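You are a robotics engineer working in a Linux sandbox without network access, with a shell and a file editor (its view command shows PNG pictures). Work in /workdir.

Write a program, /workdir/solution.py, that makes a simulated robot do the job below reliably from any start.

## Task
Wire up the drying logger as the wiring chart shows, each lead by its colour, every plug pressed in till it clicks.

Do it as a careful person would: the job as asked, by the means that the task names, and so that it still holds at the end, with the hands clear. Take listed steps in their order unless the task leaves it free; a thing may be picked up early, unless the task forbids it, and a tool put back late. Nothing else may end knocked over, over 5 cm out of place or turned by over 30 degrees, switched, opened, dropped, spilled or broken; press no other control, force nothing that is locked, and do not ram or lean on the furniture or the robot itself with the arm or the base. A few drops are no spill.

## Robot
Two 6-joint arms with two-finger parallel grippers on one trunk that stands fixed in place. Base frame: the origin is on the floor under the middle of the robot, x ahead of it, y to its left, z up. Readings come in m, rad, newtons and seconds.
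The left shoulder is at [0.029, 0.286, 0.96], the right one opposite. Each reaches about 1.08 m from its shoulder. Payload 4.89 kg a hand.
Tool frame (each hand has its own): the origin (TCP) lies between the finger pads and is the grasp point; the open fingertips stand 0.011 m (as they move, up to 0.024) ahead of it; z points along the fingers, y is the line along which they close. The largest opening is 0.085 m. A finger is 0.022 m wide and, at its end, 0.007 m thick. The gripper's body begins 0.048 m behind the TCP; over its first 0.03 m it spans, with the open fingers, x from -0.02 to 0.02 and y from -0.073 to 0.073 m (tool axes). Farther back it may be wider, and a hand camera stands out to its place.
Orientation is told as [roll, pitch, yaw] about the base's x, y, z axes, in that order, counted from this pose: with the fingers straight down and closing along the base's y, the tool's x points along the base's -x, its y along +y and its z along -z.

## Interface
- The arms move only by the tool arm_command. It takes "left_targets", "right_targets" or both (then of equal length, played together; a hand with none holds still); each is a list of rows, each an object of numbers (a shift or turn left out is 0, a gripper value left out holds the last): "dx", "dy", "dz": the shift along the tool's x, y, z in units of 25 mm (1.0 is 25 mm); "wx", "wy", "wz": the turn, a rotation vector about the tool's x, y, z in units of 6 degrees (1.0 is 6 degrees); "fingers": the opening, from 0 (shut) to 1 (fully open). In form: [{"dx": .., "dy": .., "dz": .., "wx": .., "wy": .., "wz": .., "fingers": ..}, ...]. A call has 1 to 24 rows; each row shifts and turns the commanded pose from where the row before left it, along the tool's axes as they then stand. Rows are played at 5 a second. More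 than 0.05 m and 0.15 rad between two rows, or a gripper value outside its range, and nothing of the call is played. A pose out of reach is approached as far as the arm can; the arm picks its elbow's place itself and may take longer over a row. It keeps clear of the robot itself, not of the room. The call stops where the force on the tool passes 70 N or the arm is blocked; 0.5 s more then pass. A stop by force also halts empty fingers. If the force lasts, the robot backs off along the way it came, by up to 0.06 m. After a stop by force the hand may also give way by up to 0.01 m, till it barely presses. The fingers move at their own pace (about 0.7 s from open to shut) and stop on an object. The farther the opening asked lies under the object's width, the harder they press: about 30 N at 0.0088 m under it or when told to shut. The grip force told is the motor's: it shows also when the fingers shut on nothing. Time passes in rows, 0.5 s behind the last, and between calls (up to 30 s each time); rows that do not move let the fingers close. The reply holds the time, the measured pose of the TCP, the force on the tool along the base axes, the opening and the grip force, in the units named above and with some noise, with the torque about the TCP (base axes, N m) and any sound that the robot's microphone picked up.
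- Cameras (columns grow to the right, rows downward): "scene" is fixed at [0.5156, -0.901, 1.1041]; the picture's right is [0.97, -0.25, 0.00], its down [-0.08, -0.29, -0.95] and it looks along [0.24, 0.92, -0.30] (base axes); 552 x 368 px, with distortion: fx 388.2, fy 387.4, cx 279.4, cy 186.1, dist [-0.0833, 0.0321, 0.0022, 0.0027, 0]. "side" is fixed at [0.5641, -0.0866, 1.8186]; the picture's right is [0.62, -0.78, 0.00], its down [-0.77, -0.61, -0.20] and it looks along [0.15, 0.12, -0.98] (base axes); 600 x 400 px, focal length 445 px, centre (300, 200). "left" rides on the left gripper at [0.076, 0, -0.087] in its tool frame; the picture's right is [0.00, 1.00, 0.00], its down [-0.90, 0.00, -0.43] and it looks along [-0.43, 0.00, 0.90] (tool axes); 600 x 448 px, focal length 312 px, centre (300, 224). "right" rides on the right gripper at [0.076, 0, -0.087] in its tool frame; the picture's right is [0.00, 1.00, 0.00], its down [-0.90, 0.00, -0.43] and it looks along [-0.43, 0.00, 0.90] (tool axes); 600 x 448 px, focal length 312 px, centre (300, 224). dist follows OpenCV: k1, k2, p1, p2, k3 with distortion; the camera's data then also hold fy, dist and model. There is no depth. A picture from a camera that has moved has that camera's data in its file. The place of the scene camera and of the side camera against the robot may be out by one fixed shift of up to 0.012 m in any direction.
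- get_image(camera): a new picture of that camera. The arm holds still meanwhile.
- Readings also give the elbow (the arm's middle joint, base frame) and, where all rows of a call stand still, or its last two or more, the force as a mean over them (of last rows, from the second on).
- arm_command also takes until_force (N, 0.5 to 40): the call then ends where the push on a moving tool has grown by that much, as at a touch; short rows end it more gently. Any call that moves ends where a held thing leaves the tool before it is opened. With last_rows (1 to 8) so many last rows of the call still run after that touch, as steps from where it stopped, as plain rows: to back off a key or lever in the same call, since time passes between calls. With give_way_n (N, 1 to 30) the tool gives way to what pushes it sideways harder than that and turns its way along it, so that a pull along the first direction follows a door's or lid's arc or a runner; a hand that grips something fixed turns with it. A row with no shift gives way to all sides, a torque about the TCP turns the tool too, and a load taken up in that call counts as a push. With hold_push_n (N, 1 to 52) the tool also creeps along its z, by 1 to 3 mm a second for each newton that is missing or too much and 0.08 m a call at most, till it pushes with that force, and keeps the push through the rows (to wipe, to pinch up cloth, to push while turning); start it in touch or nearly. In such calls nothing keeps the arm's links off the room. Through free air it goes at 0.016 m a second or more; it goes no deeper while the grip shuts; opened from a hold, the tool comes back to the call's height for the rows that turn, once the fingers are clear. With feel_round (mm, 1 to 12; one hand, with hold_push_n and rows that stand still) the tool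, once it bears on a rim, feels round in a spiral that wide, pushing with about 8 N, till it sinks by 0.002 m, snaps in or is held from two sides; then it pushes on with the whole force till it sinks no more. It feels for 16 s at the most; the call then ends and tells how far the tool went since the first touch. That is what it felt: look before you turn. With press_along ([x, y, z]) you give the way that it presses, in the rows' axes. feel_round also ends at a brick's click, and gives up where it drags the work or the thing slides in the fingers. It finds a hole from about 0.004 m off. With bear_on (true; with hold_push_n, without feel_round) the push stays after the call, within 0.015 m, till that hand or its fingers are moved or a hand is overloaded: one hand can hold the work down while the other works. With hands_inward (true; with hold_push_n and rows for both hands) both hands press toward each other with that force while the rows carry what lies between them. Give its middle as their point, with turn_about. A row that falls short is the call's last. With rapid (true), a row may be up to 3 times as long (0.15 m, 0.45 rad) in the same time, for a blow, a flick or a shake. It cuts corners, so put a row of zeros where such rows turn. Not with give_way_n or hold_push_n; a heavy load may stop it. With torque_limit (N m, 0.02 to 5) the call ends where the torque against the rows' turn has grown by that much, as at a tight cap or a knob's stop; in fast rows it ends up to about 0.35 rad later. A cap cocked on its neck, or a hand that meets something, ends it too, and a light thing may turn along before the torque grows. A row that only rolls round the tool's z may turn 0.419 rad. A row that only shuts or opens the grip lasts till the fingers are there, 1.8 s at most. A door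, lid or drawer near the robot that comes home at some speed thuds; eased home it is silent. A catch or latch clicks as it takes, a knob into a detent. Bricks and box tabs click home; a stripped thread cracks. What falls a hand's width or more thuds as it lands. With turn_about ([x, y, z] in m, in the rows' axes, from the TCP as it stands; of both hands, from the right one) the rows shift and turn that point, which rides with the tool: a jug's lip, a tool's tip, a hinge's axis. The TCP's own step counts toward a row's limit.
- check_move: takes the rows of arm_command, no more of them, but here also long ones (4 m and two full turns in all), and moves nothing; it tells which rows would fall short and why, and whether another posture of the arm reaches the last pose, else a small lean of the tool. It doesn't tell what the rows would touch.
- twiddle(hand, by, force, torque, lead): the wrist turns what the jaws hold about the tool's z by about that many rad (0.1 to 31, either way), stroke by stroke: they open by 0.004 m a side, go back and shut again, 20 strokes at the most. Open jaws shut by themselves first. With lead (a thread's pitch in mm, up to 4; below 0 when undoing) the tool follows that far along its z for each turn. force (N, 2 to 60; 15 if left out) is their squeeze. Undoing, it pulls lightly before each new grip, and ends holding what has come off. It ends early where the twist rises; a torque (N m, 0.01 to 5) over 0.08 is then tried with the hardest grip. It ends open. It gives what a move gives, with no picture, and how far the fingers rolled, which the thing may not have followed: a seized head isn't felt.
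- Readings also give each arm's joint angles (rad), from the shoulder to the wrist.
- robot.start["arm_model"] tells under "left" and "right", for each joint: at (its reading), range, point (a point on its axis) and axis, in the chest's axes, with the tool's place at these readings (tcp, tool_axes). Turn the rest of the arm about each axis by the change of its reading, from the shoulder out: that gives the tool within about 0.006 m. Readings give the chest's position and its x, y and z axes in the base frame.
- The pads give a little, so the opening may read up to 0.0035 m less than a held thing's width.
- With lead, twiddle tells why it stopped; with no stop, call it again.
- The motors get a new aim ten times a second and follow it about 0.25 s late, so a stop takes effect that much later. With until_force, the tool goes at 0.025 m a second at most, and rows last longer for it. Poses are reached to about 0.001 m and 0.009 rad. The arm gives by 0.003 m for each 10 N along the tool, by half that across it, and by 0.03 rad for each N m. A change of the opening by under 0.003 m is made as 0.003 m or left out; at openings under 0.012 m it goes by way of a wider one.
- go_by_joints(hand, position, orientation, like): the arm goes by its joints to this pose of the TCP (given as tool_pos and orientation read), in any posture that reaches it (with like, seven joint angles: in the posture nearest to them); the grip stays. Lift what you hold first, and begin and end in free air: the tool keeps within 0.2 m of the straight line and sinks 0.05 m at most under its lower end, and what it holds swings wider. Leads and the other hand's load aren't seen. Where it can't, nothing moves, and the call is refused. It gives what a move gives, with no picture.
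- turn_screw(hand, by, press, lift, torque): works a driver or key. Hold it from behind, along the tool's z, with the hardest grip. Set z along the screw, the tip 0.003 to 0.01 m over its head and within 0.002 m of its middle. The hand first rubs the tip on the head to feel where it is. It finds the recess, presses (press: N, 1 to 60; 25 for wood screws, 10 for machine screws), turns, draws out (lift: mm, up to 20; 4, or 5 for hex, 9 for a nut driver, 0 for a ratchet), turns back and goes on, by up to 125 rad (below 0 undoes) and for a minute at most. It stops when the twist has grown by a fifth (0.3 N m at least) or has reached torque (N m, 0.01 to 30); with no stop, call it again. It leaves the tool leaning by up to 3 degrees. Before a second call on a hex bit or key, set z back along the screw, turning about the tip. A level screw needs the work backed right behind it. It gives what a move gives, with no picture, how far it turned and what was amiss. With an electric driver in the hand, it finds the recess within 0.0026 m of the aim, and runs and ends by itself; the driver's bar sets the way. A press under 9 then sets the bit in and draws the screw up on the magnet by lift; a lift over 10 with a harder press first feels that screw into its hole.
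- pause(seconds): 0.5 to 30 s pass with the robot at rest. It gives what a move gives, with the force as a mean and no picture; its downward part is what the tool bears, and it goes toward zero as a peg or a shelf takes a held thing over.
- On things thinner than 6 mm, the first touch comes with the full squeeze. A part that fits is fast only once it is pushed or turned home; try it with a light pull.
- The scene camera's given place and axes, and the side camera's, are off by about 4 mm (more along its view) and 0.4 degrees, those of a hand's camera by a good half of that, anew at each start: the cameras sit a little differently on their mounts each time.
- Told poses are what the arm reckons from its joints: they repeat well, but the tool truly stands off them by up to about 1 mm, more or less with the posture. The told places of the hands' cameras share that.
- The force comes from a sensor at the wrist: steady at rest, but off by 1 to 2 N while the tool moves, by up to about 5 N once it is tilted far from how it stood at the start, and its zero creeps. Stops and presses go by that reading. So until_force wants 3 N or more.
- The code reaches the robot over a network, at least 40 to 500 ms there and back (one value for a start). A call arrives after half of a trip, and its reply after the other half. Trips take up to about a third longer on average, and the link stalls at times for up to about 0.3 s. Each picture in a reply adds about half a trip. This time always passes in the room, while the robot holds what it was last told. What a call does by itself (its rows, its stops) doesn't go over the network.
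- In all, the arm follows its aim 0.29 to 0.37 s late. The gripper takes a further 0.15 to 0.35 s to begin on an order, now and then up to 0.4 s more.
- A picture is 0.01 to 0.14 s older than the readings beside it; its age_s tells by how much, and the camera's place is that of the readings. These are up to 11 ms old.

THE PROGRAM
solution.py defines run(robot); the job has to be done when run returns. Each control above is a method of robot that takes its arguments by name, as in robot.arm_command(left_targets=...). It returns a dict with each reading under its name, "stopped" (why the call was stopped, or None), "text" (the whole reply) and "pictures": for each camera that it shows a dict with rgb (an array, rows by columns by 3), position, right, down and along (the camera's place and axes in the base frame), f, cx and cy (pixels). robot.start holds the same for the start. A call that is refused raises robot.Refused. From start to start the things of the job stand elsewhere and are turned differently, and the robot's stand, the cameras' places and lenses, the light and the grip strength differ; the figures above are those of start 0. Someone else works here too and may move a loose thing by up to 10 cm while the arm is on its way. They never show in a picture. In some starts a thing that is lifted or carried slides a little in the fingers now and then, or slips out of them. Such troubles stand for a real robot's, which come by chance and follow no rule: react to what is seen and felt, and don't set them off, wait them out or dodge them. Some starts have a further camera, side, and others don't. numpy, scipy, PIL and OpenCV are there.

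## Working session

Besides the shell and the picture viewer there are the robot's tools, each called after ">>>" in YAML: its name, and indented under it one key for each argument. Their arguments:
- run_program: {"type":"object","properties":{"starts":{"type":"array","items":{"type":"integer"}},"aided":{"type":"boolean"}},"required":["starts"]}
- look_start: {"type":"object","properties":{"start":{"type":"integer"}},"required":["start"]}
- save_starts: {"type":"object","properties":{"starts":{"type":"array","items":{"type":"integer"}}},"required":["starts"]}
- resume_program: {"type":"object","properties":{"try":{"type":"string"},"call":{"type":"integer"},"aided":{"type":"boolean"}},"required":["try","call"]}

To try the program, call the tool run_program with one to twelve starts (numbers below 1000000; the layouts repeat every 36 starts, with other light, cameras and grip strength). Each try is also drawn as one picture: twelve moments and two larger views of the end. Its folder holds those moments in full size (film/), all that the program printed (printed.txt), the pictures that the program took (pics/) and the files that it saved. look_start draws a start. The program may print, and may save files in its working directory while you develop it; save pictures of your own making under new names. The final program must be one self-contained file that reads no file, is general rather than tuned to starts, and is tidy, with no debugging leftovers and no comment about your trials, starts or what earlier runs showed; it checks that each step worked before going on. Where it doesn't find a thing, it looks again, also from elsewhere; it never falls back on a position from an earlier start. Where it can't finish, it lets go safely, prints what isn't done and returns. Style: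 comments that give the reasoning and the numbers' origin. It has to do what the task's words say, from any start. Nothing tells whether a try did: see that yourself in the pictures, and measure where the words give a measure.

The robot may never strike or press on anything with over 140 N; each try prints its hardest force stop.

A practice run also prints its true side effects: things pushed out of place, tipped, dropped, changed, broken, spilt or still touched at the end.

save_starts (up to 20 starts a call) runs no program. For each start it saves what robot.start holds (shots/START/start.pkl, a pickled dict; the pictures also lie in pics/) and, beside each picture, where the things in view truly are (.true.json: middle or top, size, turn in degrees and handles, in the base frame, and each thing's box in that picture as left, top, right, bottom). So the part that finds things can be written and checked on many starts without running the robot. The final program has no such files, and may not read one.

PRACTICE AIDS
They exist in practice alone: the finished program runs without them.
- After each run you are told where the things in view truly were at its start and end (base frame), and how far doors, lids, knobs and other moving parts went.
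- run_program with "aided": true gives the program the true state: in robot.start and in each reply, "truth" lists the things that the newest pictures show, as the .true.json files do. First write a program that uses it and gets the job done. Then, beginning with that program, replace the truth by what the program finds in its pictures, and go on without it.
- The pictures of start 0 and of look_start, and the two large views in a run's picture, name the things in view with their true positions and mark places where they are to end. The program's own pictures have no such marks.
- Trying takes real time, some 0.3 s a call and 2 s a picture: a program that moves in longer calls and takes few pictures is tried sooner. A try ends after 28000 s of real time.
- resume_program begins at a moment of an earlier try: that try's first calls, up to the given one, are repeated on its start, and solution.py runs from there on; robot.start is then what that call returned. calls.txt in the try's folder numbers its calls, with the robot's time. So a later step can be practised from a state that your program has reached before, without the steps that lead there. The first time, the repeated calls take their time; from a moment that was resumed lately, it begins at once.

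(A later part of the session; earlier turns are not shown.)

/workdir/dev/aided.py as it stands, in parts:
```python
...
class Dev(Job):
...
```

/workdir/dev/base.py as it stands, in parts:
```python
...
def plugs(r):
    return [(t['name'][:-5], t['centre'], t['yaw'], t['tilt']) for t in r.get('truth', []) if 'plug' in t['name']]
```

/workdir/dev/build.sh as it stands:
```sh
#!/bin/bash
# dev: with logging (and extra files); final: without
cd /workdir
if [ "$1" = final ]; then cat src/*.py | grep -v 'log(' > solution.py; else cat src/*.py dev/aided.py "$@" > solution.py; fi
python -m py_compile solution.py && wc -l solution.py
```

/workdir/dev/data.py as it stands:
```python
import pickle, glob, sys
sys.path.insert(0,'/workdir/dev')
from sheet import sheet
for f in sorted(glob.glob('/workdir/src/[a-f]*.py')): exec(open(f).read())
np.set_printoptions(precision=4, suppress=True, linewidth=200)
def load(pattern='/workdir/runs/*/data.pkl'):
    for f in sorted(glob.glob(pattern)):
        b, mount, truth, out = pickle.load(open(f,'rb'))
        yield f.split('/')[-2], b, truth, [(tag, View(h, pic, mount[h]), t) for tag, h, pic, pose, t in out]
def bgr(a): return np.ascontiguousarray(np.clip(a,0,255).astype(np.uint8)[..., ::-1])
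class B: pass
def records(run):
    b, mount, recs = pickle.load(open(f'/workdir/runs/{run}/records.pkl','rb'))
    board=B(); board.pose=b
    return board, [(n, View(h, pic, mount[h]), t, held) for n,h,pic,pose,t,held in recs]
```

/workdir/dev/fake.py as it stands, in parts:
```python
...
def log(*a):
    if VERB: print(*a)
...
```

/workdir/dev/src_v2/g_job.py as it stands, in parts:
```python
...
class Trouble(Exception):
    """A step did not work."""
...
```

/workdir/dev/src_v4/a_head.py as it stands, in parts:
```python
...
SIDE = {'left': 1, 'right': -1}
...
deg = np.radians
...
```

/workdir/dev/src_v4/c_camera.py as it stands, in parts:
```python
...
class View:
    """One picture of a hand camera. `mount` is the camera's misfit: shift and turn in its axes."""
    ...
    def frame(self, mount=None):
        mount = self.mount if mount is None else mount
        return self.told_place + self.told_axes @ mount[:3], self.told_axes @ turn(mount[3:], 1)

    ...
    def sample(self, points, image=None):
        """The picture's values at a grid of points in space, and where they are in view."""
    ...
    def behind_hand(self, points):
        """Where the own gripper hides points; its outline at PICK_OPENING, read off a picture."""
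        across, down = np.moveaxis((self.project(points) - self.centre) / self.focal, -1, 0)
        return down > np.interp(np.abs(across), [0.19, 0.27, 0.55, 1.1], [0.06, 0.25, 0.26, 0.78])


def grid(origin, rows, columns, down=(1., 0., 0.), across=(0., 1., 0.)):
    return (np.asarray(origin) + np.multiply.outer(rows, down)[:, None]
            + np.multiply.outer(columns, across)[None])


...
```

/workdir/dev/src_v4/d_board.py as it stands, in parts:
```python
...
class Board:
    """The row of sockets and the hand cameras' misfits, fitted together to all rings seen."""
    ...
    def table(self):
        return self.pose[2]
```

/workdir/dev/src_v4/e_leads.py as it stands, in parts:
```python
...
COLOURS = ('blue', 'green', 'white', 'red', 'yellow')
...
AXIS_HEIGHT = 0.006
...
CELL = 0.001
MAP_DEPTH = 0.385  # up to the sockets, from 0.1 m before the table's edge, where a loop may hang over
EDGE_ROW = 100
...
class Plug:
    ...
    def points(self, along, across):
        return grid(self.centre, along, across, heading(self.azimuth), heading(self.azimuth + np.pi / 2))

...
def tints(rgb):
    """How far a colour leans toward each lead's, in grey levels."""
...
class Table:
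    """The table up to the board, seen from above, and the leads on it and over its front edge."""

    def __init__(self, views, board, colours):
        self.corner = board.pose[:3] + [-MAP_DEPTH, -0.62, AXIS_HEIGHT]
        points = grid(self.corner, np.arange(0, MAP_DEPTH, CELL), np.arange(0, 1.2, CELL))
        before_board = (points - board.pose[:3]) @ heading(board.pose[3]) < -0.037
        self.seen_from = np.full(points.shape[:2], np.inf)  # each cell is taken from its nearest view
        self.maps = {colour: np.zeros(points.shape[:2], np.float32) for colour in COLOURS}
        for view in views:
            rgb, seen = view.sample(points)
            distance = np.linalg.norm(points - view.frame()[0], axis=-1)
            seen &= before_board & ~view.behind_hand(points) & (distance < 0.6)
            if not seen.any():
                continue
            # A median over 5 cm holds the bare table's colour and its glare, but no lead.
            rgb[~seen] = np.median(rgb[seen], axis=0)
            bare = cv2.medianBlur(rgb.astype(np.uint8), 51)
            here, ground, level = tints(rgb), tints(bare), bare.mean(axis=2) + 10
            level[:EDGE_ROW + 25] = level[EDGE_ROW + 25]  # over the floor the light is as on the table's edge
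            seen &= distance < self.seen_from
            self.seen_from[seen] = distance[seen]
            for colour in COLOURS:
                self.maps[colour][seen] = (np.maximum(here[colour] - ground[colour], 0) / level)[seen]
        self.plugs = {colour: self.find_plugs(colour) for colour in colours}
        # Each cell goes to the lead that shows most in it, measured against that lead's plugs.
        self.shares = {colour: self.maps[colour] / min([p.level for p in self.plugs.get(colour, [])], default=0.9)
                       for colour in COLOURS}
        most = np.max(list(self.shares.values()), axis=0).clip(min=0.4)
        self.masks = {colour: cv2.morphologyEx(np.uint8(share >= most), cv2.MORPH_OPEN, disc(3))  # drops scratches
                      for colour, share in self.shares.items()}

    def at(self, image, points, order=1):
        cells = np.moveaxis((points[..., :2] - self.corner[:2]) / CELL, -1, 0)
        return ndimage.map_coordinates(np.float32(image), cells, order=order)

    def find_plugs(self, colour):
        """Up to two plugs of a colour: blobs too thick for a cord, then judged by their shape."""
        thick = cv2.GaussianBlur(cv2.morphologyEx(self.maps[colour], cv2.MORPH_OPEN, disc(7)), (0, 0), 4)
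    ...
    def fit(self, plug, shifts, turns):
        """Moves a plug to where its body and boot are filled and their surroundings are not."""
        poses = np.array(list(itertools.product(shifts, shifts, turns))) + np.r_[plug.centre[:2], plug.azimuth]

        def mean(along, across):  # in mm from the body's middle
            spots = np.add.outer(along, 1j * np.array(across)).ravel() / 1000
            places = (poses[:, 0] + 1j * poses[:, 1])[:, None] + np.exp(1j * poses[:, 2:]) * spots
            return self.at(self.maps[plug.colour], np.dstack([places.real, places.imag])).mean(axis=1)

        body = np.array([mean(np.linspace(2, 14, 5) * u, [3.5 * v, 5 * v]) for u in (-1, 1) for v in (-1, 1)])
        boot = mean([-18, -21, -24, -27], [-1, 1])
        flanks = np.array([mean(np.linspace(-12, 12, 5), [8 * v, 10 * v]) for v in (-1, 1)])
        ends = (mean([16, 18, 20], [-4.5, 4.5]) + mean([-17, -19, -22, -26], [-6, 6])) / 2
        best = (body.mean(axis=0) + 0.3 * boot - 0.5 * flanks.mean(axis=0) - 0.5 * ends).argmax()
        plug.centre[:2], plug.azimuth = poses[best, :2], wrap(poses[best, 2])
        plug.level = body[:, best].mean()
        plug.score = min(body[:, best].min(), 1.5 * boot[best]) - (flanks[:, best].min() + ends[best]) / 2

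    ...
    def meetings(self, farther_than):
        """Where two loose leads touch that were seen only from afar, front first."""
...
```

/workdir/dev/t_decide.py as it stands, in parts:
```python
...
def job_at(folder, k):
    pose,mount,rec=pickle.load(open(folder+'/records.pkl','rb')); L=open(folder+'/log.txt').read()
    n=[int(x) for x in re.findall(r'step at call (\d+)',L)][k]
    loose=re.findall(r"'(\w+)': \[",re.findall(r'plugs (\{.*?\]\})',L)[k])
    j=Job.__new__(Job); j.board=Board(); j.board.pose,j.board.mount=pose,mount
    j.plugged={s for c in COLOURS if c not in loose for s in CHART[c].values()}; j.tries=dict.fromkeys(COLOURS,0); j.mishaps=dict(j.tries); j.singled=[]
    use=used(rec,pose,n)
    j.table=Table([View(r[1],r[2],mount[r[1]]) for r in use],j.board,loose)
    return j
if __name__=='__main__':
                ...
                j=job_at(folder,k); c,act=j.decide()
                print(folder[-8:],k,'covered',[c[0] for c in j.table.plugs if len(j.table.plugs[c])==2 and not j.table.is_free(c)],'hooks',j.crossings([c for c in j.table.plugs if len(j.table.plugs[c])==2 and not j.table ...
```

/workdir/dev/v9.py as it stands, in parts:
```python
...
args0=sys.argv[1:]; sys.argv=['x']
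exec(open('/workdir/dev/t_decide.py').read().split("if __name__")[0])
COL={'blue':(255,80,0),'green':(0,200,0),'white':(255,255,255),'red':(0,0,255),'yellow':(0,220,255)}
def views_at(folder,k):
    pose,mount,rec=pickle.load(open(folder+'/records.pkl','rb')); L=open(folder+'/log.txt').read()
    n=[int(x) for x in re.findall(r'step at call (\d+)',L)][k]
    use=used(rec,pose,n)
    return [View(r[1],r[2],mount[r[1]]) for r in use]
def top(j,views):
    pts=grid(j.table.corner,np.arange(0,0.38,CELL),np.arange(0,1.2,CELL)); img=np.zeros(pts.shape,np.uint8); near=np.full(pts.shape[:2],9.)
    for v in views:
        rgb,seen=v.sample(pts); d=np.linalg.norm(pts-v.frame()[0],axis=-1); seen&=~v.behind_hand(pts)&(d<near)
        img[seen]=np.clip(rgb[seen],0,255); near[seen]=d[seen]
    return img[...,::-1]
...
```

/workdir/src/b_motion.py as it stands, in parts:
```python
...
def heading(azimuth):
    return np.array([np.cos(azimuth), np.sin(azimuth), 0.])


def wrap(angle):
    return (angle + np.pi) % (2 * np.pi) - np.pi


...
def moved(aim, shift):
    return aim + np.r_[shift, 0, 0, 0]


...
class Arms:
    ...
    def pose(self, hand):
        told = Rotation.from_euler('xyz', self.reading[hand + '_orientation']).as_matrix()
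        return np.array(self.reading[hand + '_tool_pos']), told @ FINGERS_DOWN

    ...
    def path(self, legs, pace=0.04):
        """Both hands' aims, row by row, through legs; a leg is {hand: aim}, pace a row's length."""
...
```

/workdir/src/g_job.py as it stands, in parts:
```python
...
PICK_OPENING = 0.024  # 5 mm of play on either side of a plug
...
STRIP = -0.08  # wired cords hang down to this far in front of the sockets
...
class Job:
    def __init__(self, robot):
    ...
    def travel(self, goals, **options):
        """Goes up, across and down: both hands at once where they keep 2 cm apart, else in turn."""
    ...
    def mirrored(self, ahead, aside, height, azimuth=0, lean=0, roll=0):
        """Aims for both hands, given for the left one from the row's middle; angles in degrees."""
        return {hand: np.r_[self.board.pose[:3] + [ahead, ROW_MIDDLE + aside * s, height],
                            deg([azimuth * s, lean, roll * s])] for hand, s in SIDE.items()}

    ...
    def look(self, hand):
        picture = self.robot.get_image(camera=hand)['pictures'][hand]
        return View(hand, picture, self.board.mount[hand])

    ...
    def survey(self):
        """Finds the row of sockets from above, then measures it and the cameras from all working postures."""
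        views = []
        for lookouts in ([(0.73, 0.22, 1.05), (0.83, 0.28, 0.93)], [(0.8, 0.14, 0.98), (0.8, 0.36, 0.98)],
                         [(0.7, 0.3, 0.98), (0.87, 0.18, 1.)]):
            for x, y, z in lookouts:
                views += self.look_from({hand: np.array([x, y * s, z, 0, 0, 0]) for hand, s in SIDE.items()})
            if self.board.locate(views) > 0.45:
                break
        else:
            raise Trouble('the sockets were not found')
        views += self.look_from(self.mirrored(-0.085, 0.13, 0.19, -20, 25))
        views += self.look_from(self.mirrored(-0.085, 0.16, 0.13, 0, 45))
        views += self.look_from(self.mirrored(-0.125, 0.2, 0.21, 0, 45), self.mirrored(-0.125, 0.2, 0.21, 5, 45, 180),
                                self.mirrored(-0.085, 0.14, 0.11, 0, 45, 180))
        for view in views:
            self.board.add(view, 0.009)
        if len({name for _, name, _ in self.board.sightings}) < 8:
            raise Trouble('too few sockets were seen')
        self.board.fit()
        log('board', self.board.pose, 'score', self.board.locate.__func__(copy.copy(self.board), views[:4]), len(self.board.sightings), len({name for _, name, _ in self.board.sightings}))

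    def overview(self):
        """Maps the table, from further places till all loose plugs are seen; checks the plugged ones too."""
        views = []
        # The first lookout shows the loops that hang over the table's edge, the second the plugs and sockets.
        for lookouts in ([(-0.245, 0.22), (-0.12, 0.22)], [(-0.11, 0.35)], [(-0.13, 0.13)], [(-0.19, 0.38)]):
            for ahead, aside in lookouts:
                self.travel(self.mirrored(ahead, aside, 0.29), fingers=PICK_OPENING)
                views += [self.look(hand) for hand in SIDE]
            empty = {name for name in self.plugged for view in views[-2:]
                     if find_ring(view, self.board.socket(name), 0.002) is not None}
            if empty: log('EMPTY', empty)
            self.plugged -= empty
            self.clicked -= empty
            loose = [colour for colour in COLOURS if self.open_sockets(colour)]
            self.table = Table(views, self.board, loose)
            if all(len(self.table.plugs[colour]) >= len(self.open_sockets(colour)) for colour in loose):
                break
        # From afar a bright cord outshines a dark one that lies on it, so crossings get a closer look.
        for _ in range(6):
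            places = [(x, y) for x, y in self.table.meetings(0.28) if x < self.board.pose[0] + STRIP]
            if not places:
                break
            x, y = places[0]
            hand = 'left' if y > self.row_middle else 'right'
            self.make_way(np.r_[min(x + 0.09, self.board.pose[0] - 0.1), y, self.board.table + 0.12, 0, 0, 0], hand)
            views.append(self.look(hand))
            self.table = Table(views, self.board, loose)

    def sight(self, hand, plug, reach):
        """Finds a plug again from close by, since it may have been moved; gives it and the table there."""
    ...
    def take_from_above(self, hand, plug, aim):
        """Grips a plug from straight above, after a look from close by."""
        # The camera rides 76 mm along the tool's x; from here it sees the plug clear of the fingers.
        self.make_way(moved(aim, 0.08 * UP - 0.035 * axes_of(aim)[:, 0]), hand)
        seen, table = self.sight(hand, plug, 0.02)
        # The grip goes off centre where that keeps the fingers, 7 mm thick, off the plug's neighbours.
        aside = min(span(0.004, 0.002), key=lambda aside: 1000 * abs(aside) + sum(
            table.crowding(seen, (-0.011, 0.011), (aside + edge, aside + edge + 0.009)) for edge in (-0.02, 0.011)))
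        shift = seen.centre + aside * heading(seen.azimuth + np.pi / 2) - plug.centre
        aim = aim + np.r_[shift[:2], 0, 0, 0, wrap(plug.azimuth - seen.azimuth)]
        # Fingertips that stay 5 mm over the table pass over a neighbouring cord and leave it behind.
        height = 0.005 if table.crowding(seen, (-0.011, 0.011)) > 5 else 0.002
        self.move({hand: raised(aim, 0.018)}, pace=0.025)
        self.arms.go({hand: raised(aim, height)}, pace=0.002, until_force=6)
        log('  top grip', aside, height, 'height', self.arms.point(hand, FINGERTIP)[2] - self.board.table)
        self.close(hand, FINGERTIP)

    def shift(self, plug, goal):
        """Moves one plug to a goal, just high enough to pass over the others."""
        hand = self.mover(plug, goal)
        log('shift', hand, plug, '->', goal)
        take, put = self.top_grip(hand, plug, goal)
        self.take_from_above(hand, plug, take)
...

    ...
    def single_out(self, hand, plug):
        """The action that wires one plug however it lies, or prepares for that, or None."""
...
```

View /workdir/v/o.png

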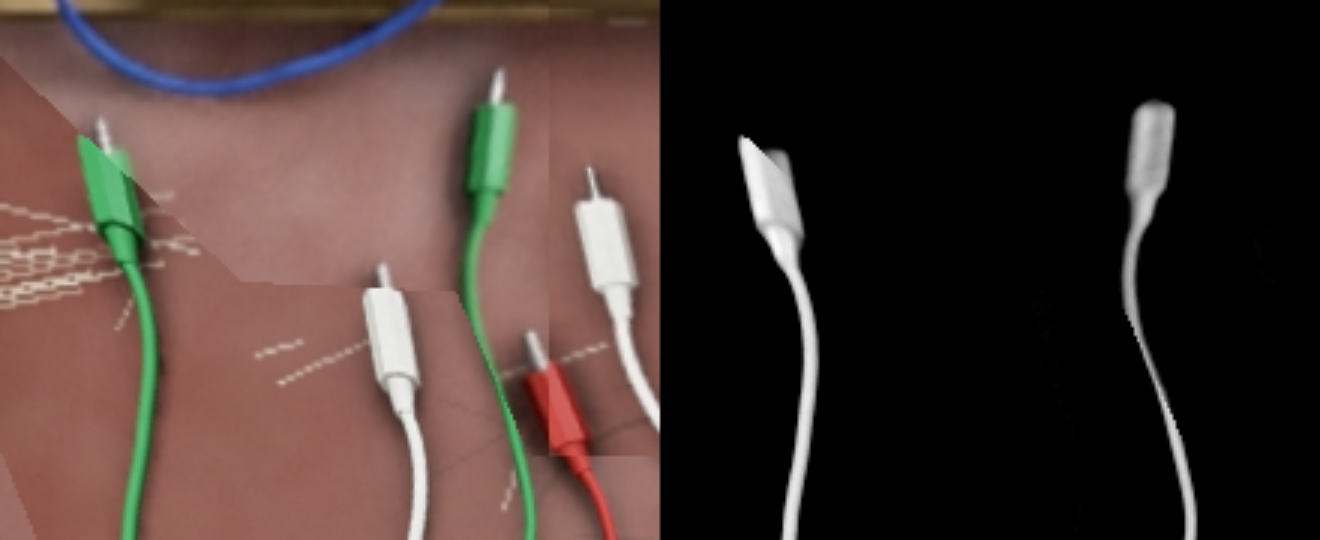

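```bash
cd /workdir && python - <<'E'
def sub(path, old, new, count=1):
    s=open(path).read(); assert s.count(old)>=1, (path, old); open(path,'w').write(s.replace(old,new) if count==0 else s.replace(old,new,count))
e='src/e_leads.py'; g='src/g_job.py'
s=open(e).read()
old=s[s.index("    def __init__(self, views, board, colours):"):s.index("        # Each cell goes to the lead that shows most")]
sub(e,old,'''    def __init__(self, views, board, colours):
        self.corner = board.pose[:3] + [-MAP_DEPTH, -0.62, AXIS_HEIGHT]
        self.points = grid(self.corner, np.arange(0, MAP_DEPTH, CELL), np.arange(0, 1.2, CELL))
        self.before_board = (self.points - board.pose[:3]) @ heading(board.pose[3]) < -0.037
        self.seen_from = np.full(self.before_board.shape, np.inf)  # each cell is taken from its nearest view
        self.maps = {colour: np.zeros(self.before_board.shape, np.float32) for colour in COLOURS}
        for view in views:
            self.paint(view, self.before_board)
        self.plugs = {colour: self.find_plugs(colour) for colour in colours}
        self.share_out()

    def paint(self, view, region):
        """Enters into the maps how much each colour stands out from the table in a region of a view."""
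        rgb, seen = view.sample(self.points)
        distance = np.linalg.norm(self.points - view.frame()[0], axis=-1)
        seen &= self.before_board & ~view.behind_hand(self.points) & (distance < 0.6)
        if not seen.any():
            return
        # A median over 5 cm holds the bare table's colour and its glare, but no lead.
        rgb[~seen] = np.median(rgb[seen], axis=0)
        bare = cv2.medianBlur(rgb.astype(np.uint8), 51)
        here, ground, level = tints(rgb), tints(bare), bare.mean(axis=2) + 10
        level[:EDGE_ROW + 25] = level[EDGE_ROW + 25]  # over the floor the light is as on the table's edge
        seen &= region & (distance < self.seen_from)
        self.seen_from[seen] = distance[seen]
        for colour in COLOURS:
            self.maps[colour][seen] = (np.maximum(here[colour] - ground[colour], 0) / level)[seen]

    def sharpen(self, view, place):
        """Maps the surroundings of a place anew from a close view; its slanting margins would distort."""
        self.paint(view, np.linalg.norm(self.points[..., :2] - place, axis=-1) < 0.08)
        self.share_out()

    def share_out(self):
''')
sub(e,"        # Each cell goes to the lead that shows most in it, measured against that lead's plugs.\n",'''        """Gives each cell to the lead that shows most in it, measured against that lead's plugs."""\n''')
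sub(g,'''            views.append(self.look(hand))
            self.table = Table(views, self.board, loose)
''','''            self.table.sharpen(self.look(hand), places[0])
''')
sub(g,'''        views = []
        # The first lookout shows''','''        views = []
        anew = [0, 0.02 * (0, 1, -1)[sum(self.mishaps.values()) % 3], 0]  # so that no misreading repeats itself
        # The first lookout shows''')
sub(g,'''                self.travel(self.mirrored(ahead, aside, 0.29), fingers=PICK_OPENING)
''','''                aims = self.mirrored(ahead, aside, 0.29)
                self.travel({hand: moved(aim, anew) for hand, aim in aims.items()}, fingers=PICK_OPENING)
''')
sub(g,'''        seen, table = self.sight(hand, plug, 0.02)
        # The grip goes''','''        seen, table = self.sight(hand, plug, 0.02)
        twist = wrap(seen.azimuth - plug.azimuth)
        if abs(twist) > deg(40):
            raise Trouble(f'a {plug.colour} plug points another way than it seemed to')
        # The grip goes''')
sub(g,"np.r_[shift[:2], 0, 0, 0, wrap(plug.azimuth - seen.azimuth)]","np.r_[shift[:2], 0, 0, 0, -twist]")
sub('dev/t_decide.py',"    j.table=Table([View(r[1],r[2],mount[r[1]]) for r in use],j.board,loose)\n","""    far=[r for r in use if r[3][0][2]>pose[2]+.2]
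    j.table=Table([View(r[1],r[2],mount[r[1]]) for r in far],j.board,loose); j.left=None
    for r in use[len(far):]:
        pl=j.table.meetings(.28); pl=pl[pl[:,0]<pose[0]+STRIP]
        if len(pl): j.table.sharpen(View(r[1],r[2],mount[r[1]]),pl[0])
    j.left=len(j.table.meetings(.28))
""")
sub('dev/t_decide.py',"print(folder[-8:],k,","print(folder[-8:],k,'left',j.left,")
E
python dev/t_decide.py '026_start156:1,6' '026_start161:3,4,5' '027_start161:1' '026_start160:0,1,2,3' '026_start149:0,1,2,3,4,5' '026_start162:0,1,2,3,4,5' '026_start179:0,1,2' '026_start176:0,3,4,5' '026_start163:0,1,2,3' '026_start177:0,1,2,3' '026_start178:0' | cut -c1-170; for n in 160 149 162 179 176 163 177; do grep -o 'covered [^f]*' runs/026_start$n/log.txt | tr -d "' " | tr '\n' ' '; echo; done
```

```text
start156 1 left 0 covered ['w', 'r'] hooks [(w(0.829,0.049)@24, w(0.815,-0.134)@-16)] shift w(0.829,0.049)@24 w(0.815,-0.134)@-16
start156 6 left 0 covered ['w', 'r'] hooks [(w(0.828,0.048)@22, w(0.807,-0.126)@-16)] shift w(0.828,0.048)@22 w(0.807,-0.126)@-16
start161 3 left 426 covered ['g', 'w', 'r'] hooks [(g(0.805,0.087)@8, g(0.809,0.011)@8)] shift g(0.805,0.087)@8 g(0.809,0.011)@8
start161 4 left 369 covered ['g', 'w', 'r'] hooks [(g(0.804,0.087)@8, g(0.809,0.011)@8)] shift g(0.804,0.087)@8 g(0.809,0.011)@8
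start161 5 left 333 covered ['g', 'r'] hooks [] shift w(0.756,0.027)@8 w(0.725,0.047)@8
start161 1 left 103 covered ['g', 'r'] hooks [] wire {'right': w(0.778,-0.022)@12, 'left': w(0.745,0.047)@10}
start160 0 left 280 covered ['b', 'g', 'w', 'r'] hooks [(b(0.738,0.262)@28, b(0.743,0.136)@6)] wire {'left': y(0.815,-0.255)@0, 'right': y(0.814,-0.311)@-2}
start160 1 left 431 covered ['b', 'g', 'w', 'r'] hooks [(b(0.738,0.262)@28, b(0.742,0.136)@6)] shift b(0.738,0.262)@28 b(0.742,0.136)@6
start160 2 left 336 covered ['b', 'w', 'r'] hooks [] wire {'right': g(0.762,0.103)@-8, 'left': g(0.770,0.166)@6}
start160 3 left 0 covered ['b', 'w'] hooks [] wire {'right': g(0.762,0.103)@-8, 'left': g(0.770,0.166)@6}
start149 0 left 84 covered ['g', 'w'] hooks [(w(0.781,0.023)@-16, w(0.750,0.092)@6)] wire {'left': r(0.761,-0.090)@-16, 'right': r(0.745,-0.144)@-16}
start149 1 left 86 covered ['g', 'w'] hooks [(w(0.781,0.023)@-16, w(0.752,0.093)@4)] wire {'right': b(0.709,0.282)@4, 'left': b(0.704,0.337)@6}
start149 2 left 86 covered ['g', 'w'] hooks [(w(0.781,0.023)@-16, w(0.752,0.093)@4)] shift y(0.773,-0.298)@32 y(0.725,-0.258)@-28
start149 3 left 89 covered ['g', 'w'] hooks [(w(0.781,0.023)@-16, w(0.751,0.094)@4)] wire {'left': y(0.730,-0.259)@0, 'right': y(0.800,-0.344)@-6}
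start149 4 left 84 covered ['g', 'w'] hooks [(w(0.778,0.024)@162, w(0.751,0.094)@4)] shift w(0.778,0.024)@162 w(0.751,0.094)@4
start149 5 left 0 covered ['w'] hooks [] wire {'right': g(0.804,0.073)@8, 'left': g(0.795,0.128)@12}
start162 0 left 454 covered ['g', 'w', 'r'] hooks [(w(0.769,-0.028)@34, w(0.770,-0.134)@26)] wire {'right': b(0.740,0.264)@-14, 'left': b(0.762,0.328)@-6}
start162 1 left 8 covered ['w', 'r', 'y'] hooks [(w(0.769,-0.028)@34, w(0.770,-0.134)@26)] shift g(0.772,0.198)@-20 g(0.785,0.278)@25
start162 2 left 1 covered ['w', 'r'] hooks [(w(0.769,-0.028)@34, w(0.770,-0.134)@26)] shift g(0.772,0.198)@-20 g(0.785,0.278)@25
start162 3 left 0 covered ['w', 'r'] hooks [(w(0.769,-0.028)@34, w(0.761,-0.137)@28)] wire {'right': g(0.753,0.145)@-22, 'left': g(0.785,0.277)@20}
start162 4 left 10 covered ['w', 'r'] hooks [(w(0.769,-0.028)@34, w(0.761,-0.137)@28)] shift w(0.769,-0.028)@34 w(0.761,-0.137)@28
start162 5 left 0 covered ['w'] hooks [] wire {'left': r(0.793,-0.090)@28, 'right': r(0.821,-0.139)@26}
start179 0 left 134 covered ['b', 'g'] hooks [(g(0.799,0.203)@18, g(0.757,0.248)@34)] shift g(0.799,0.203)@18 g(0.757,0.248)@34
start179 1 left 76 covered ['b', 'g'] hooks [(g(0.800,0.204)@18, g(0.757,0.248)@34)] shift g(0.800,0.204)@18 g(0.757,0.248)@34
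start179 2 left 0 covered ['g'] hooks [] wire {'right': b(0.814,0.254)@34, 'left': b(0.779,0.298)@38}
start176 0 left 113 covered ['r', 'y'] hooks [(r(0.780,-0.191)@34, r(0.757,-0.286)@-16)] wire {'left': w(0.809,0.040)@20, 'right': w(0.827,-0.010)@22}
start176 3 left 113 covered ['r'] hooks [] wire {'left': y(0.813,-0.274)@-16, 'right': y(0.797,-0.328)@-16}
start176 4 left 113 covered ['r'] hooks [] wire {'left': y(0.813,-0.274)@-16, 'right': y(0.797,-0.328)@-18}
start176 5 left 0 covered ['r'] hooks [] wire {'left': y(0.812,-0.276)@-12, 'right': y(0.789,-0.328)@-12}
start163 0 left 0 covered ['w', 'r', 'y'] hooks [(r(0.758,-0.131)@28, r(0.738,-0.302)@-30)] wire {'right': g(0.809,0.106)@-4, 'left': g(0.813,0.162)@-4}
start163 1 left 0 covered ['r', 'y'] hooks [(r(0.757,-0.131)@28, r(0.738,-0.302)@-30)] wire {'right': w(0.788,0.005)@-40, 'left': w(0.822,0.049)@-38}
start163 2 left 0 covered ['r', 'y'] hooks [(r(0.758,-0.130)@28, r(0.738,-0.302)@-30)] shift r(0.758,-0.130)@28 r(0.738,-0.302)@-30
start163 3 left 0 covered ['r'] hooks [] wire {'left': y(0.795,-0.304)@-28, 'right': y(0.766,-0.351)@-30}
start177 0 left 82 covered ['w', 'r'] hooks [] wire {'right': g(0.805,0.116)@0, 'left': g(0.820,0.177)@4}
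start177 1 left 82 covered ['r'] hooks [] wire {'right': w(0.774,-0.020)@-18, 'left': w(0.789,0.031)@-18}
start177 2 left 86 covered ['r'] hooks [] wire {'left': y(0.752,-0.300)@14, 'right': y(0.764,-0.355)@10}
start177 3 left 0 covered [] hooks [] wire {'left': r(0.741,-0.164)@40, 'right': r(0.776,-0.207)@36}
start178 0 left 112 covered ['w'] hooks [] wire {'left': y(0.800,-0.223)@18, 'right': y(0.816,-0.277)@16}
covered[blue,green,white] covered[blue,green,white,red] covered[blue,white] covered[blue,white] covered[blue,white] covered[] covered[] 
covered[green,white] covered[green,white] covered[green,white] covered[green,white] covered[green,white] covered[white] covered[] 
covered[green,white,red] covered[white,red] covered[white,red] covered[white,red] covered[white,red] covered[white] covered[white] covered[white] covered[] 
covered[blue,green] covered[blue,green] covered[green] covered[] covered[] covered[] covered[] 
covered[red,yellow] covered[red,yellow] covered[red,yellow] covered[red,yellow] covered[red,yellow] covered[red] covered[] 
covered[white,red,yellow] covered[red,yellow] covered[white,red,yellow] covered[red] covered[] covered[] 
covered[white,red] covered[red] covered[red] covered[] covered[] covered[] 
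```

```bash
cd /workdir && cat > /tmp/q.py <<'E'
import sys; sys.argv=['x']
exec(open('/workdir/dev/v9.py').read().split("rows=[]")[0])
f='/workdir/runs/026_start149'
j=job_at(f,4); vs=views_at(f,4)[:4]
t=Table(vs,j.board,['white'])
print(len(vs),[(p,round(p.level,2),round(p.score,2)) for p in t.plugs['white']])
img=np.ascontiguousarray(top(j,vs)[::-1,::-1]); m=cv2.cvtColor(np.uint8(np.clip(t.maps['white'][:380]*180,0,255))[::-1,::-1],cv2.COLOR_GRAY2BGR)
out=np.hstack([img[20:200,470:690],m[20:200,470:690]])
cv2.imwrite('/workdir/v/o.png',cv2.resize(out,None,fx=3,fy=3))
E
python /tmp/q.py; cat dev/t_plugs.py | head -50; ls -d runs/*/records.pkl | wc -l
```

```text
4 [(w(0.753,-0.020)@-18, np.float32(1.56), np.float32(1.43)), (w(0.778,0.024)@162, np.float32(1.34), np.float32(1.17))]
from data import *
import time
def tp(truth,c): return [(np.array(t['centre'])-0.002*heading(deg(t['yaw']+90)),deg(t['yaw']+90)) for t in truth if t['name']==c+' plug']
class B: pass
errs=[]
for name,b,truth,vs in load():
    board=B(); board.pose=b
    t0=time.time()
    T=Table([v for tag,v,t in vs if tag=='over'],board)
    line=name[4:]
    for c in COLOURS:
        ps=T.plugs(c); tr=tp(truth,c); line+=' |'+c[0]
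        for p in ps[:3]:
            q=min(tr,key=lambda q:np.linalg.norm(q[0]-p.centre)); d=(p.centre-q[0])*1000
            ok=np.linalg.norm(d[:2])<6
            if ok: errs.append((d@heading(q[1]),d@heading(q[1]+np.pi/2),np.degrees(wrap(p.azimuth-q[1]))))
            line+=f' {"" if ok else "x"}{p.score/p.level:.2f}/{p.level:.2f}'
    print(line,f'{time.time()-t0:.1f}s')
errs=np.array(errs); print(len(errs),errs.mean(0),errs.std(0),np.abs(errs).max(0))
68
```

View /workdir/v/o.png

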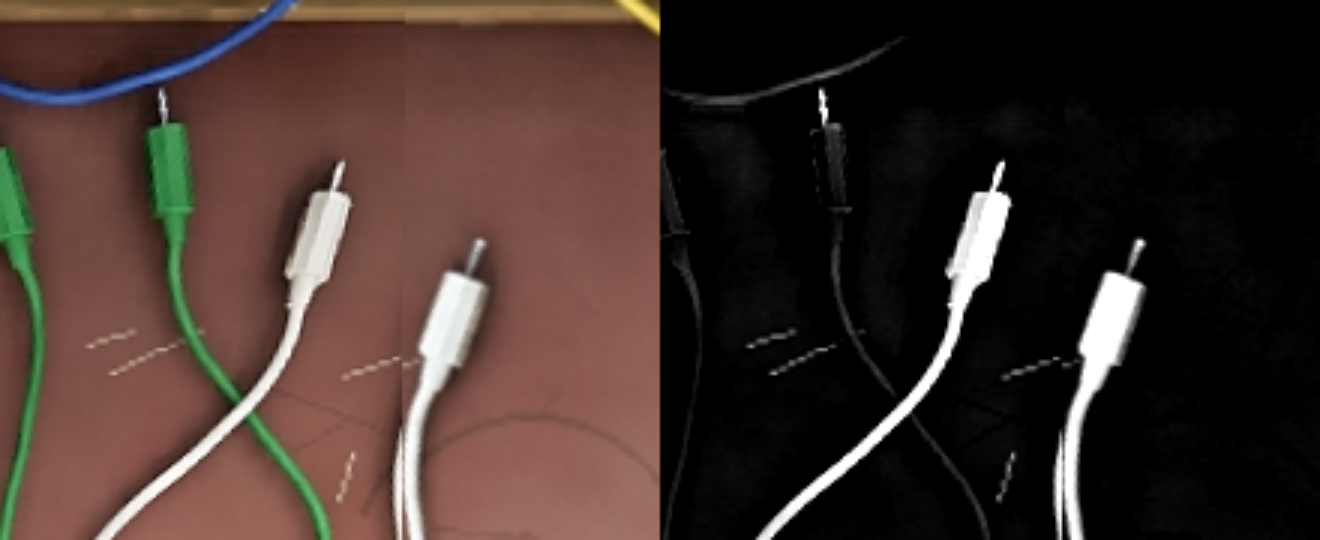

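```bash
cd /workdir && cat > dev/t_flip.py <<'E'
"""Plug readings over all recorded overviews; saves them for comparison."""
import sys; tag=sys.argv[1]; sys.argv=['x']
exec(open('/workdir/dev/t_decide.py').read().split("if __name__")[0])
from multiprocessing import Pool
import os
cv2.setNumThreads(1)
def one(f):
    out=[]
    try: pose,mount,rec=pickle.load(open(f+'/records.pkl','rb')); L=open(f+'/log.txt').read()
    except Exception: return out
    ns=[int(x) for x in re.findall(r'step at call (\d+)',L)]; ls=re.findall(r'plugs (\{.*?\]\})',L)
    b=Board(); b.pose,b.mount=pose,mount
    for k,(n,l) in enumerate(list(zip(ns,ls))[:6]):
        loose=re.findall(r"'(\w+)': \[",l)
        rs=[r for r in rec if n-12<=r[0]<=n and abs(r[3][0][2]-pose[2]-.29)<.005]
        if not rs: continue
        t=Table([View(r[1],r[2],mount[r[1]]) for r in rs],b,loose)
        out+=[(f[14:],k,c,p.centre[0],p.centre[1],np.degrees(p.azimuth),float(p.score/p.level)) for c in loose for p in t.plugs[c]]
    for n,c in re.findall(r'\[(\d+)\] sight \w+ (\w)',L)[:14]:
        r=[r for r in rec if r[0]==int(n)]; c=[x for x in COLOURS if x[0]==c][0]
        if r and c=='white':
            t=Table([View(r[0][1],r[0][2],mount[r[0][1]])],b,[c])
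            out+=[(f[14:],'s'+n,c,p.centre[0],p.centre[1],np.degrees(p.azimuth),float(p.score/p.level)) for p in t.plugs[c]]
    return out
fs=sorted(f for f in glob.glob('/workdir/runs/0*') if f[14:17] in ('019','020','021','022','026') and os.path.exists(f+'/records.pkl'))
with Pool(os.cpu_count()) as p: R=sum(p.map(one,fs,1),[])
pickle.dump(R,open(f'/tmp/flip_{tag}.pkl','wb'))
print(len(fs),len(R)); [print(r[:3],np.round(r[3:],3)) for r in R if abs(r[5])>95]
E
nproc; time python dev/t_flip.py old; python - <<'E'
def sub(path, old, new, count=1):
    s=open(path).read(); assert s.count(old)>=1, (path, old); open(path,'w').write(s.replace(old,new) if count==0 else s.replace(old,new,count))
e='/workdir/src/e_leads.py'
sub(e,'''        flanks = np.array(''','''        cord = np.max([mean([-33, -37], [v]) for v in range(-6, 7, 3)], axis=0)  # tells a boot from a shiny pin
        flanks = np.array(''')
sub(e,"0.3 * boot - 0.5","0.3 * boot + 0.15 * cord - 0.5")
E
time python dev/t_flip.py new
```

```text
2
40 1589
('020_start102', 0, 'white') [   0.786   -0.006 -150.       0.803]
('020_start81', 's87', 'white') [  0.815   0.112 110.      0.387]
('020_start82', 's32', 'white') [   0.82    -0.145 -106.       0.462]
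('020_start83', 's69', 'white') [   0.784   -0.02  -166.       0.817]
('022_start122', 0, 'white') [  0.802  -0.094 168.      0.828]
('022_start122', 1, 'white') [  0.803  -0.095 168.      0.785]
('022_start122', 2, 'white') [  0.803  -0.095 168.      0.719]
('022_start122', 3, 'white') [  0.803  -0.095 168.      0.749]
('022_start122', 's227', 'white') [  0.802  -0.095 166.      0.813]
('022_start123', 1, 'blue') [   0.732    0.165 -176.       0.952]
('022_start123', 1, 'blue') [   0.754    0.01  -104.       0.848]
('022_start123', 2, 'blue') [   0.732    0.165 -178.       0.939]
('022_start123', 2, 'blue') [   0.74     0.054 -118.       0.906]
('022_start123', 3, 'blue') [   0.732    0.165 -178.       0.952]
('022_start123', 3, 'blue') [   0.74     0.053 -118.       0.876]
('022_start123', 4, 'blue') [   0.732    0.165 -178.       0.946]
('022_start123', 4, 'blue') [   0.74     0.054 -118.       0.86 ]
('022_start123', 5, 'blue') [   0.732    0.165 -178.       0.932]
('022_start123', 5, 'blue') [   0.74     0.054 -118.       0.884]
('022_start124', 5, 'green') [  0.659   0.003 120.      0.603]
('022_start125', 's259', 'white') [  0.806  -0.04  118.      0.914]
('022_start125', 's259', 'white') [  0.718  -0.052 130.      0.961]
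('022_start125', 's281', 'white') [ 0.732  0.256 98.     0.955]
('022_start130', 's32', 'white') [   0.811   -0.119 -106.       0.434]
('026_start149', 4, 'white') [  0.778   0.024 162.      0.874]
('026_start149', 's278', 'white') [   0.769   -0.099 -106.       0.439]
40 1588
('022_start123', 1, 'blue') [   0.754    0.01  -104.       0.848]
('022_start123', 1, 'blue') [   0.732    0.165 -178.       0.875]
('022_start123', 2, 'blue') [   0.732    0.165 -180.       0.9  ]
('022_start123', 2, 'blue') [   0.74     0.053 -118.       0.848]
('022_start123', 3, 'blue') [   0.732    0.165 -180.       0.914]
('022_start123', 3, 'blue') [   0.74     0.053 -118.       0.876]
('022_start123', 4, 'blue') [   0.732    0.165 -176.       0.915]
('022_start123', 4, 'blue') [   0.74     0.054 -118.       0.86 ]
('022_start123', 5, 'blue') [   0.732    0.165 -180.       0.899]
('022_start123', 5, 'blue') [   0.74     0.054 -118.       0.884]
('022_start124', 5, 'green') [  0.659   0.003 120.      0.603]
('022_start125', 's259', 'white') [  0.806  -0.04  118.      0.914]
('022_start125', 's259', 'white') [  0.718  -0.052 130.      0.961]
('022_start125', 's281', 'white') [ 0.732  0.256 98.     0.955]
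('022_start130', 's32', 'white') [   0.811   -0.12  -106.       0.439]
('026_start149', 's278', 'white') [   0.77    -0.095 -108.       0.396]
real	1m53.422s
user	3m29.028s
sys	0m9.762s

real	2m4.004s
user	3m51.850s
sys	0m7.581s
```

```bash
cd /workdir && python - <<'E'
import pickle,numpy as np
A,B=(pickle.load(open(f'/tmp/flip_{t}.pkl','rb')) for t in ('old','new'))
D=[]
for a in A:
    c=[b for b in B if b[:3]==a[:3]]
    b=min(c,key=lambda b:np.hypot(b[3]-a[3],b[4]-a[4]),default=None)
    d=np.subtract(b[3:],a[3:])*[1000,1000,1,1] if b else [99]*4
    if abs(d[2])>4 or np.hypot(d[0],d[1])>1.6: print(a[:3],np.round(a[3:],3),np.round(d,1))
    else: D.append(d)
print(len(D),np.mean(D,0).round(2),np.std(D,0).round(2))
E
dev/build.sh
```

```text
('020_start102', 0, 'white') [ 7.86e-01 -6.00e-03 -1.50e+02  8.03e-01] [  2.    1.5 182.   -0. ]
('020_start72', 2, 'blue') [ 0.784  0.342 -2.     0.833] [2.  0.  0.  0.1]
('020_start79', 1, 'yellow') [ 0.717 -0.29  38.     0.89 ] [ 1.5  1.   0.  -0. ]
('020_start80', 0, 'blue') [  0.825   0.284 -26.      0.82 ] [-2.  1.  2. -0.]
('020_start81', 's87', 'white') [  0.815   0.112 110.      0.387] [   3.5  -19.  -196.    -0. ]
('020_start82', 2, 'blue') [0.826 0.313 6.    0.796] [-3.  0.  0.  0.]
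('020_start82', 's32', 'white') [   0.82    -0.145 -106.       0.462] [ -9.  164.  106.    0.2]
('020_start83', 's69', 'white') [ 7.84e-01 -2.00e-02 -1.66e+02  8.17e-01] [  2.5   0.5 178.   -0. ]
('020_start96', 0, 'green') [  0.824   0.2   -12.      0.831] [ 2.5 -0.5  0.   0. ]
('020_start96', 3, 'green') [  0.825   0.2   -12.      0.849] [ 2.  -0.5  0.  -0. ]
('021_start84', 4, 'blue') [ 0.766  0.359 -8.     0.944] [-2.   0.  -2.  -0.1]
('021_start96', 2, 'green') [  0.825   0.2   -12.      0.87 ] [ 2.  -0.5  0.  -0. ]
('022_start121', 1, 'white') [  0.78   -0.017 -14.      0.901] [ 0.  0. -4. -0.]
('022_start122', 0, 'white') [ 8.02e-01 -9.40e-02  1.68e+02  8.28e-01] [ 2.0e+00 -5.0e-01 -1.8e+02 -1.0e-01]
('022_start122', 1, 'white') [ 8.03e-01 -9.50e-02  1.68e+02  7.85e-01] [   1.5    0.  -180.     0. ]
('022_start122', 2, 'white') [ 8.03e-01 -9.50e-02  1.68e+02  7.19e-01] [   1.5    0.  -180.    -0. ]
('022_start122', 3, 'white') [ 8.03e-01 -9.50e-02  1.68e+02  7.49e-01] [   1.    0. -180.   -0.]
('022_start122', 's227', 'white') [ 8.02e-01 -9.50e-02  1.66e+02  8.13e-01] [   2.5   -0.5 -180.    -0. ]
('022_start124', 2, 'blue') [ 0.712  0.311 30.     0.926] [-2. -1.  2. -0.]
('022_start124', 4, 'green') [ 7.37e-01 -3.30e-02  5.00e+01  6.73e-01] [1.  1.5 0.  0. ]
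('022_start125', 0, 'white') [ 0.78  -0.022 12.     0.842] [-2.  -0.5  0.   0. ]
('022_start128', 1, 'green') [  0.759   0.158 -26.      0.8  ] [-3.5  1.5  2.  -0. ]
('022_start128', 2, 'green') [  0.732   0.109 -28.      0.802] [ 2.  -1.   0.   0.1]
('022_start128', 2, 'green') [  0.759   0.159 -26.      0.771] [-3.5  1.5  2.   0. ]
('022_start128', 2, 'white') [ 7.76e-01 -2.80e-02  3.20e+01  8.06e-01] [-2.5 -1.   0.   0. ]
('022_start128', 4, 'green') [  0.758   0.159 -26.      0.798] [-3.   1.5  2.   0. ]
('022_start131', 0, 'green') [  0.751   0.143 -30.      0.808] [-2.5  1.5  2.  -0. ]
('022_start131', 1, 'green') [  0.75    0.143 -30.      0.891] [-2.   1.   2.  -0.1]
('022_start131', 2, 'green') [  0.751   0.143 -30.      0.822] [-2.  1.  2.  0.]
('022_start135', 2, 'red') [ 0.706 -0.106 16.     0.906] [-2.  -0.5  2.  -0. ]
('026_start149', 4, 'white') [7.78e-01 2.40e-02 1.62e+02 8.74e-01] [   2.5   -0.5 -178.    -0. ]
('026_start149', 's278', 'white') [ 7.69e-01 -9.90e-02 -1.06e+02  4.39e-01] [ 1.5  4.  -2.  -0. ]
('026_start160', 4, 'blue') [ 0.712  0.31  30.     0.954] [-2.  -0.5  2.  -0.1]
('026_start161', 2, 'blue') [ 0.785  0.384 -4.     0.849] [0.  0.5 4.  0.1]
('026_start161', 's290', 'white') [ 0.778 -0.024 12.     0.805] [-1.  -0.5 -4.   0. ]
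('026_start175', 0, 'red') [ 0.831 -0.15  30.     0.633] [-6. -3.  0. -0.]
('026_start175', 's87', 'white') [ 0.776  0.148 12.     0.549] [  21.5 -193.   -30.     0.3]
('026_start178', 0, 'blue') [ 0.717  0.298 -2.     0.946] [-2.   0.5  2.  -0.1]
1551 [ 0.    0.01 -0.02 -0.01] [0.31 0.22 1.3  0.03]
1357 solution.py
```

```bash
cd /workdir && cat > dev/x_single.py <<'E'

# experiment: every plug on its own
def _tend(self, colour):
    ends = self.ends(colour)
    hand = min(ends, key=lambda hand: SIDE[hand] * ends[hand].centre[1])
    return self.single_out(hand, ends[hand])
Dev.tend = _tend
ROUNDS = 16
E
dev/build.sh dev/x_single.py
```

```text
1365 solution.py
```

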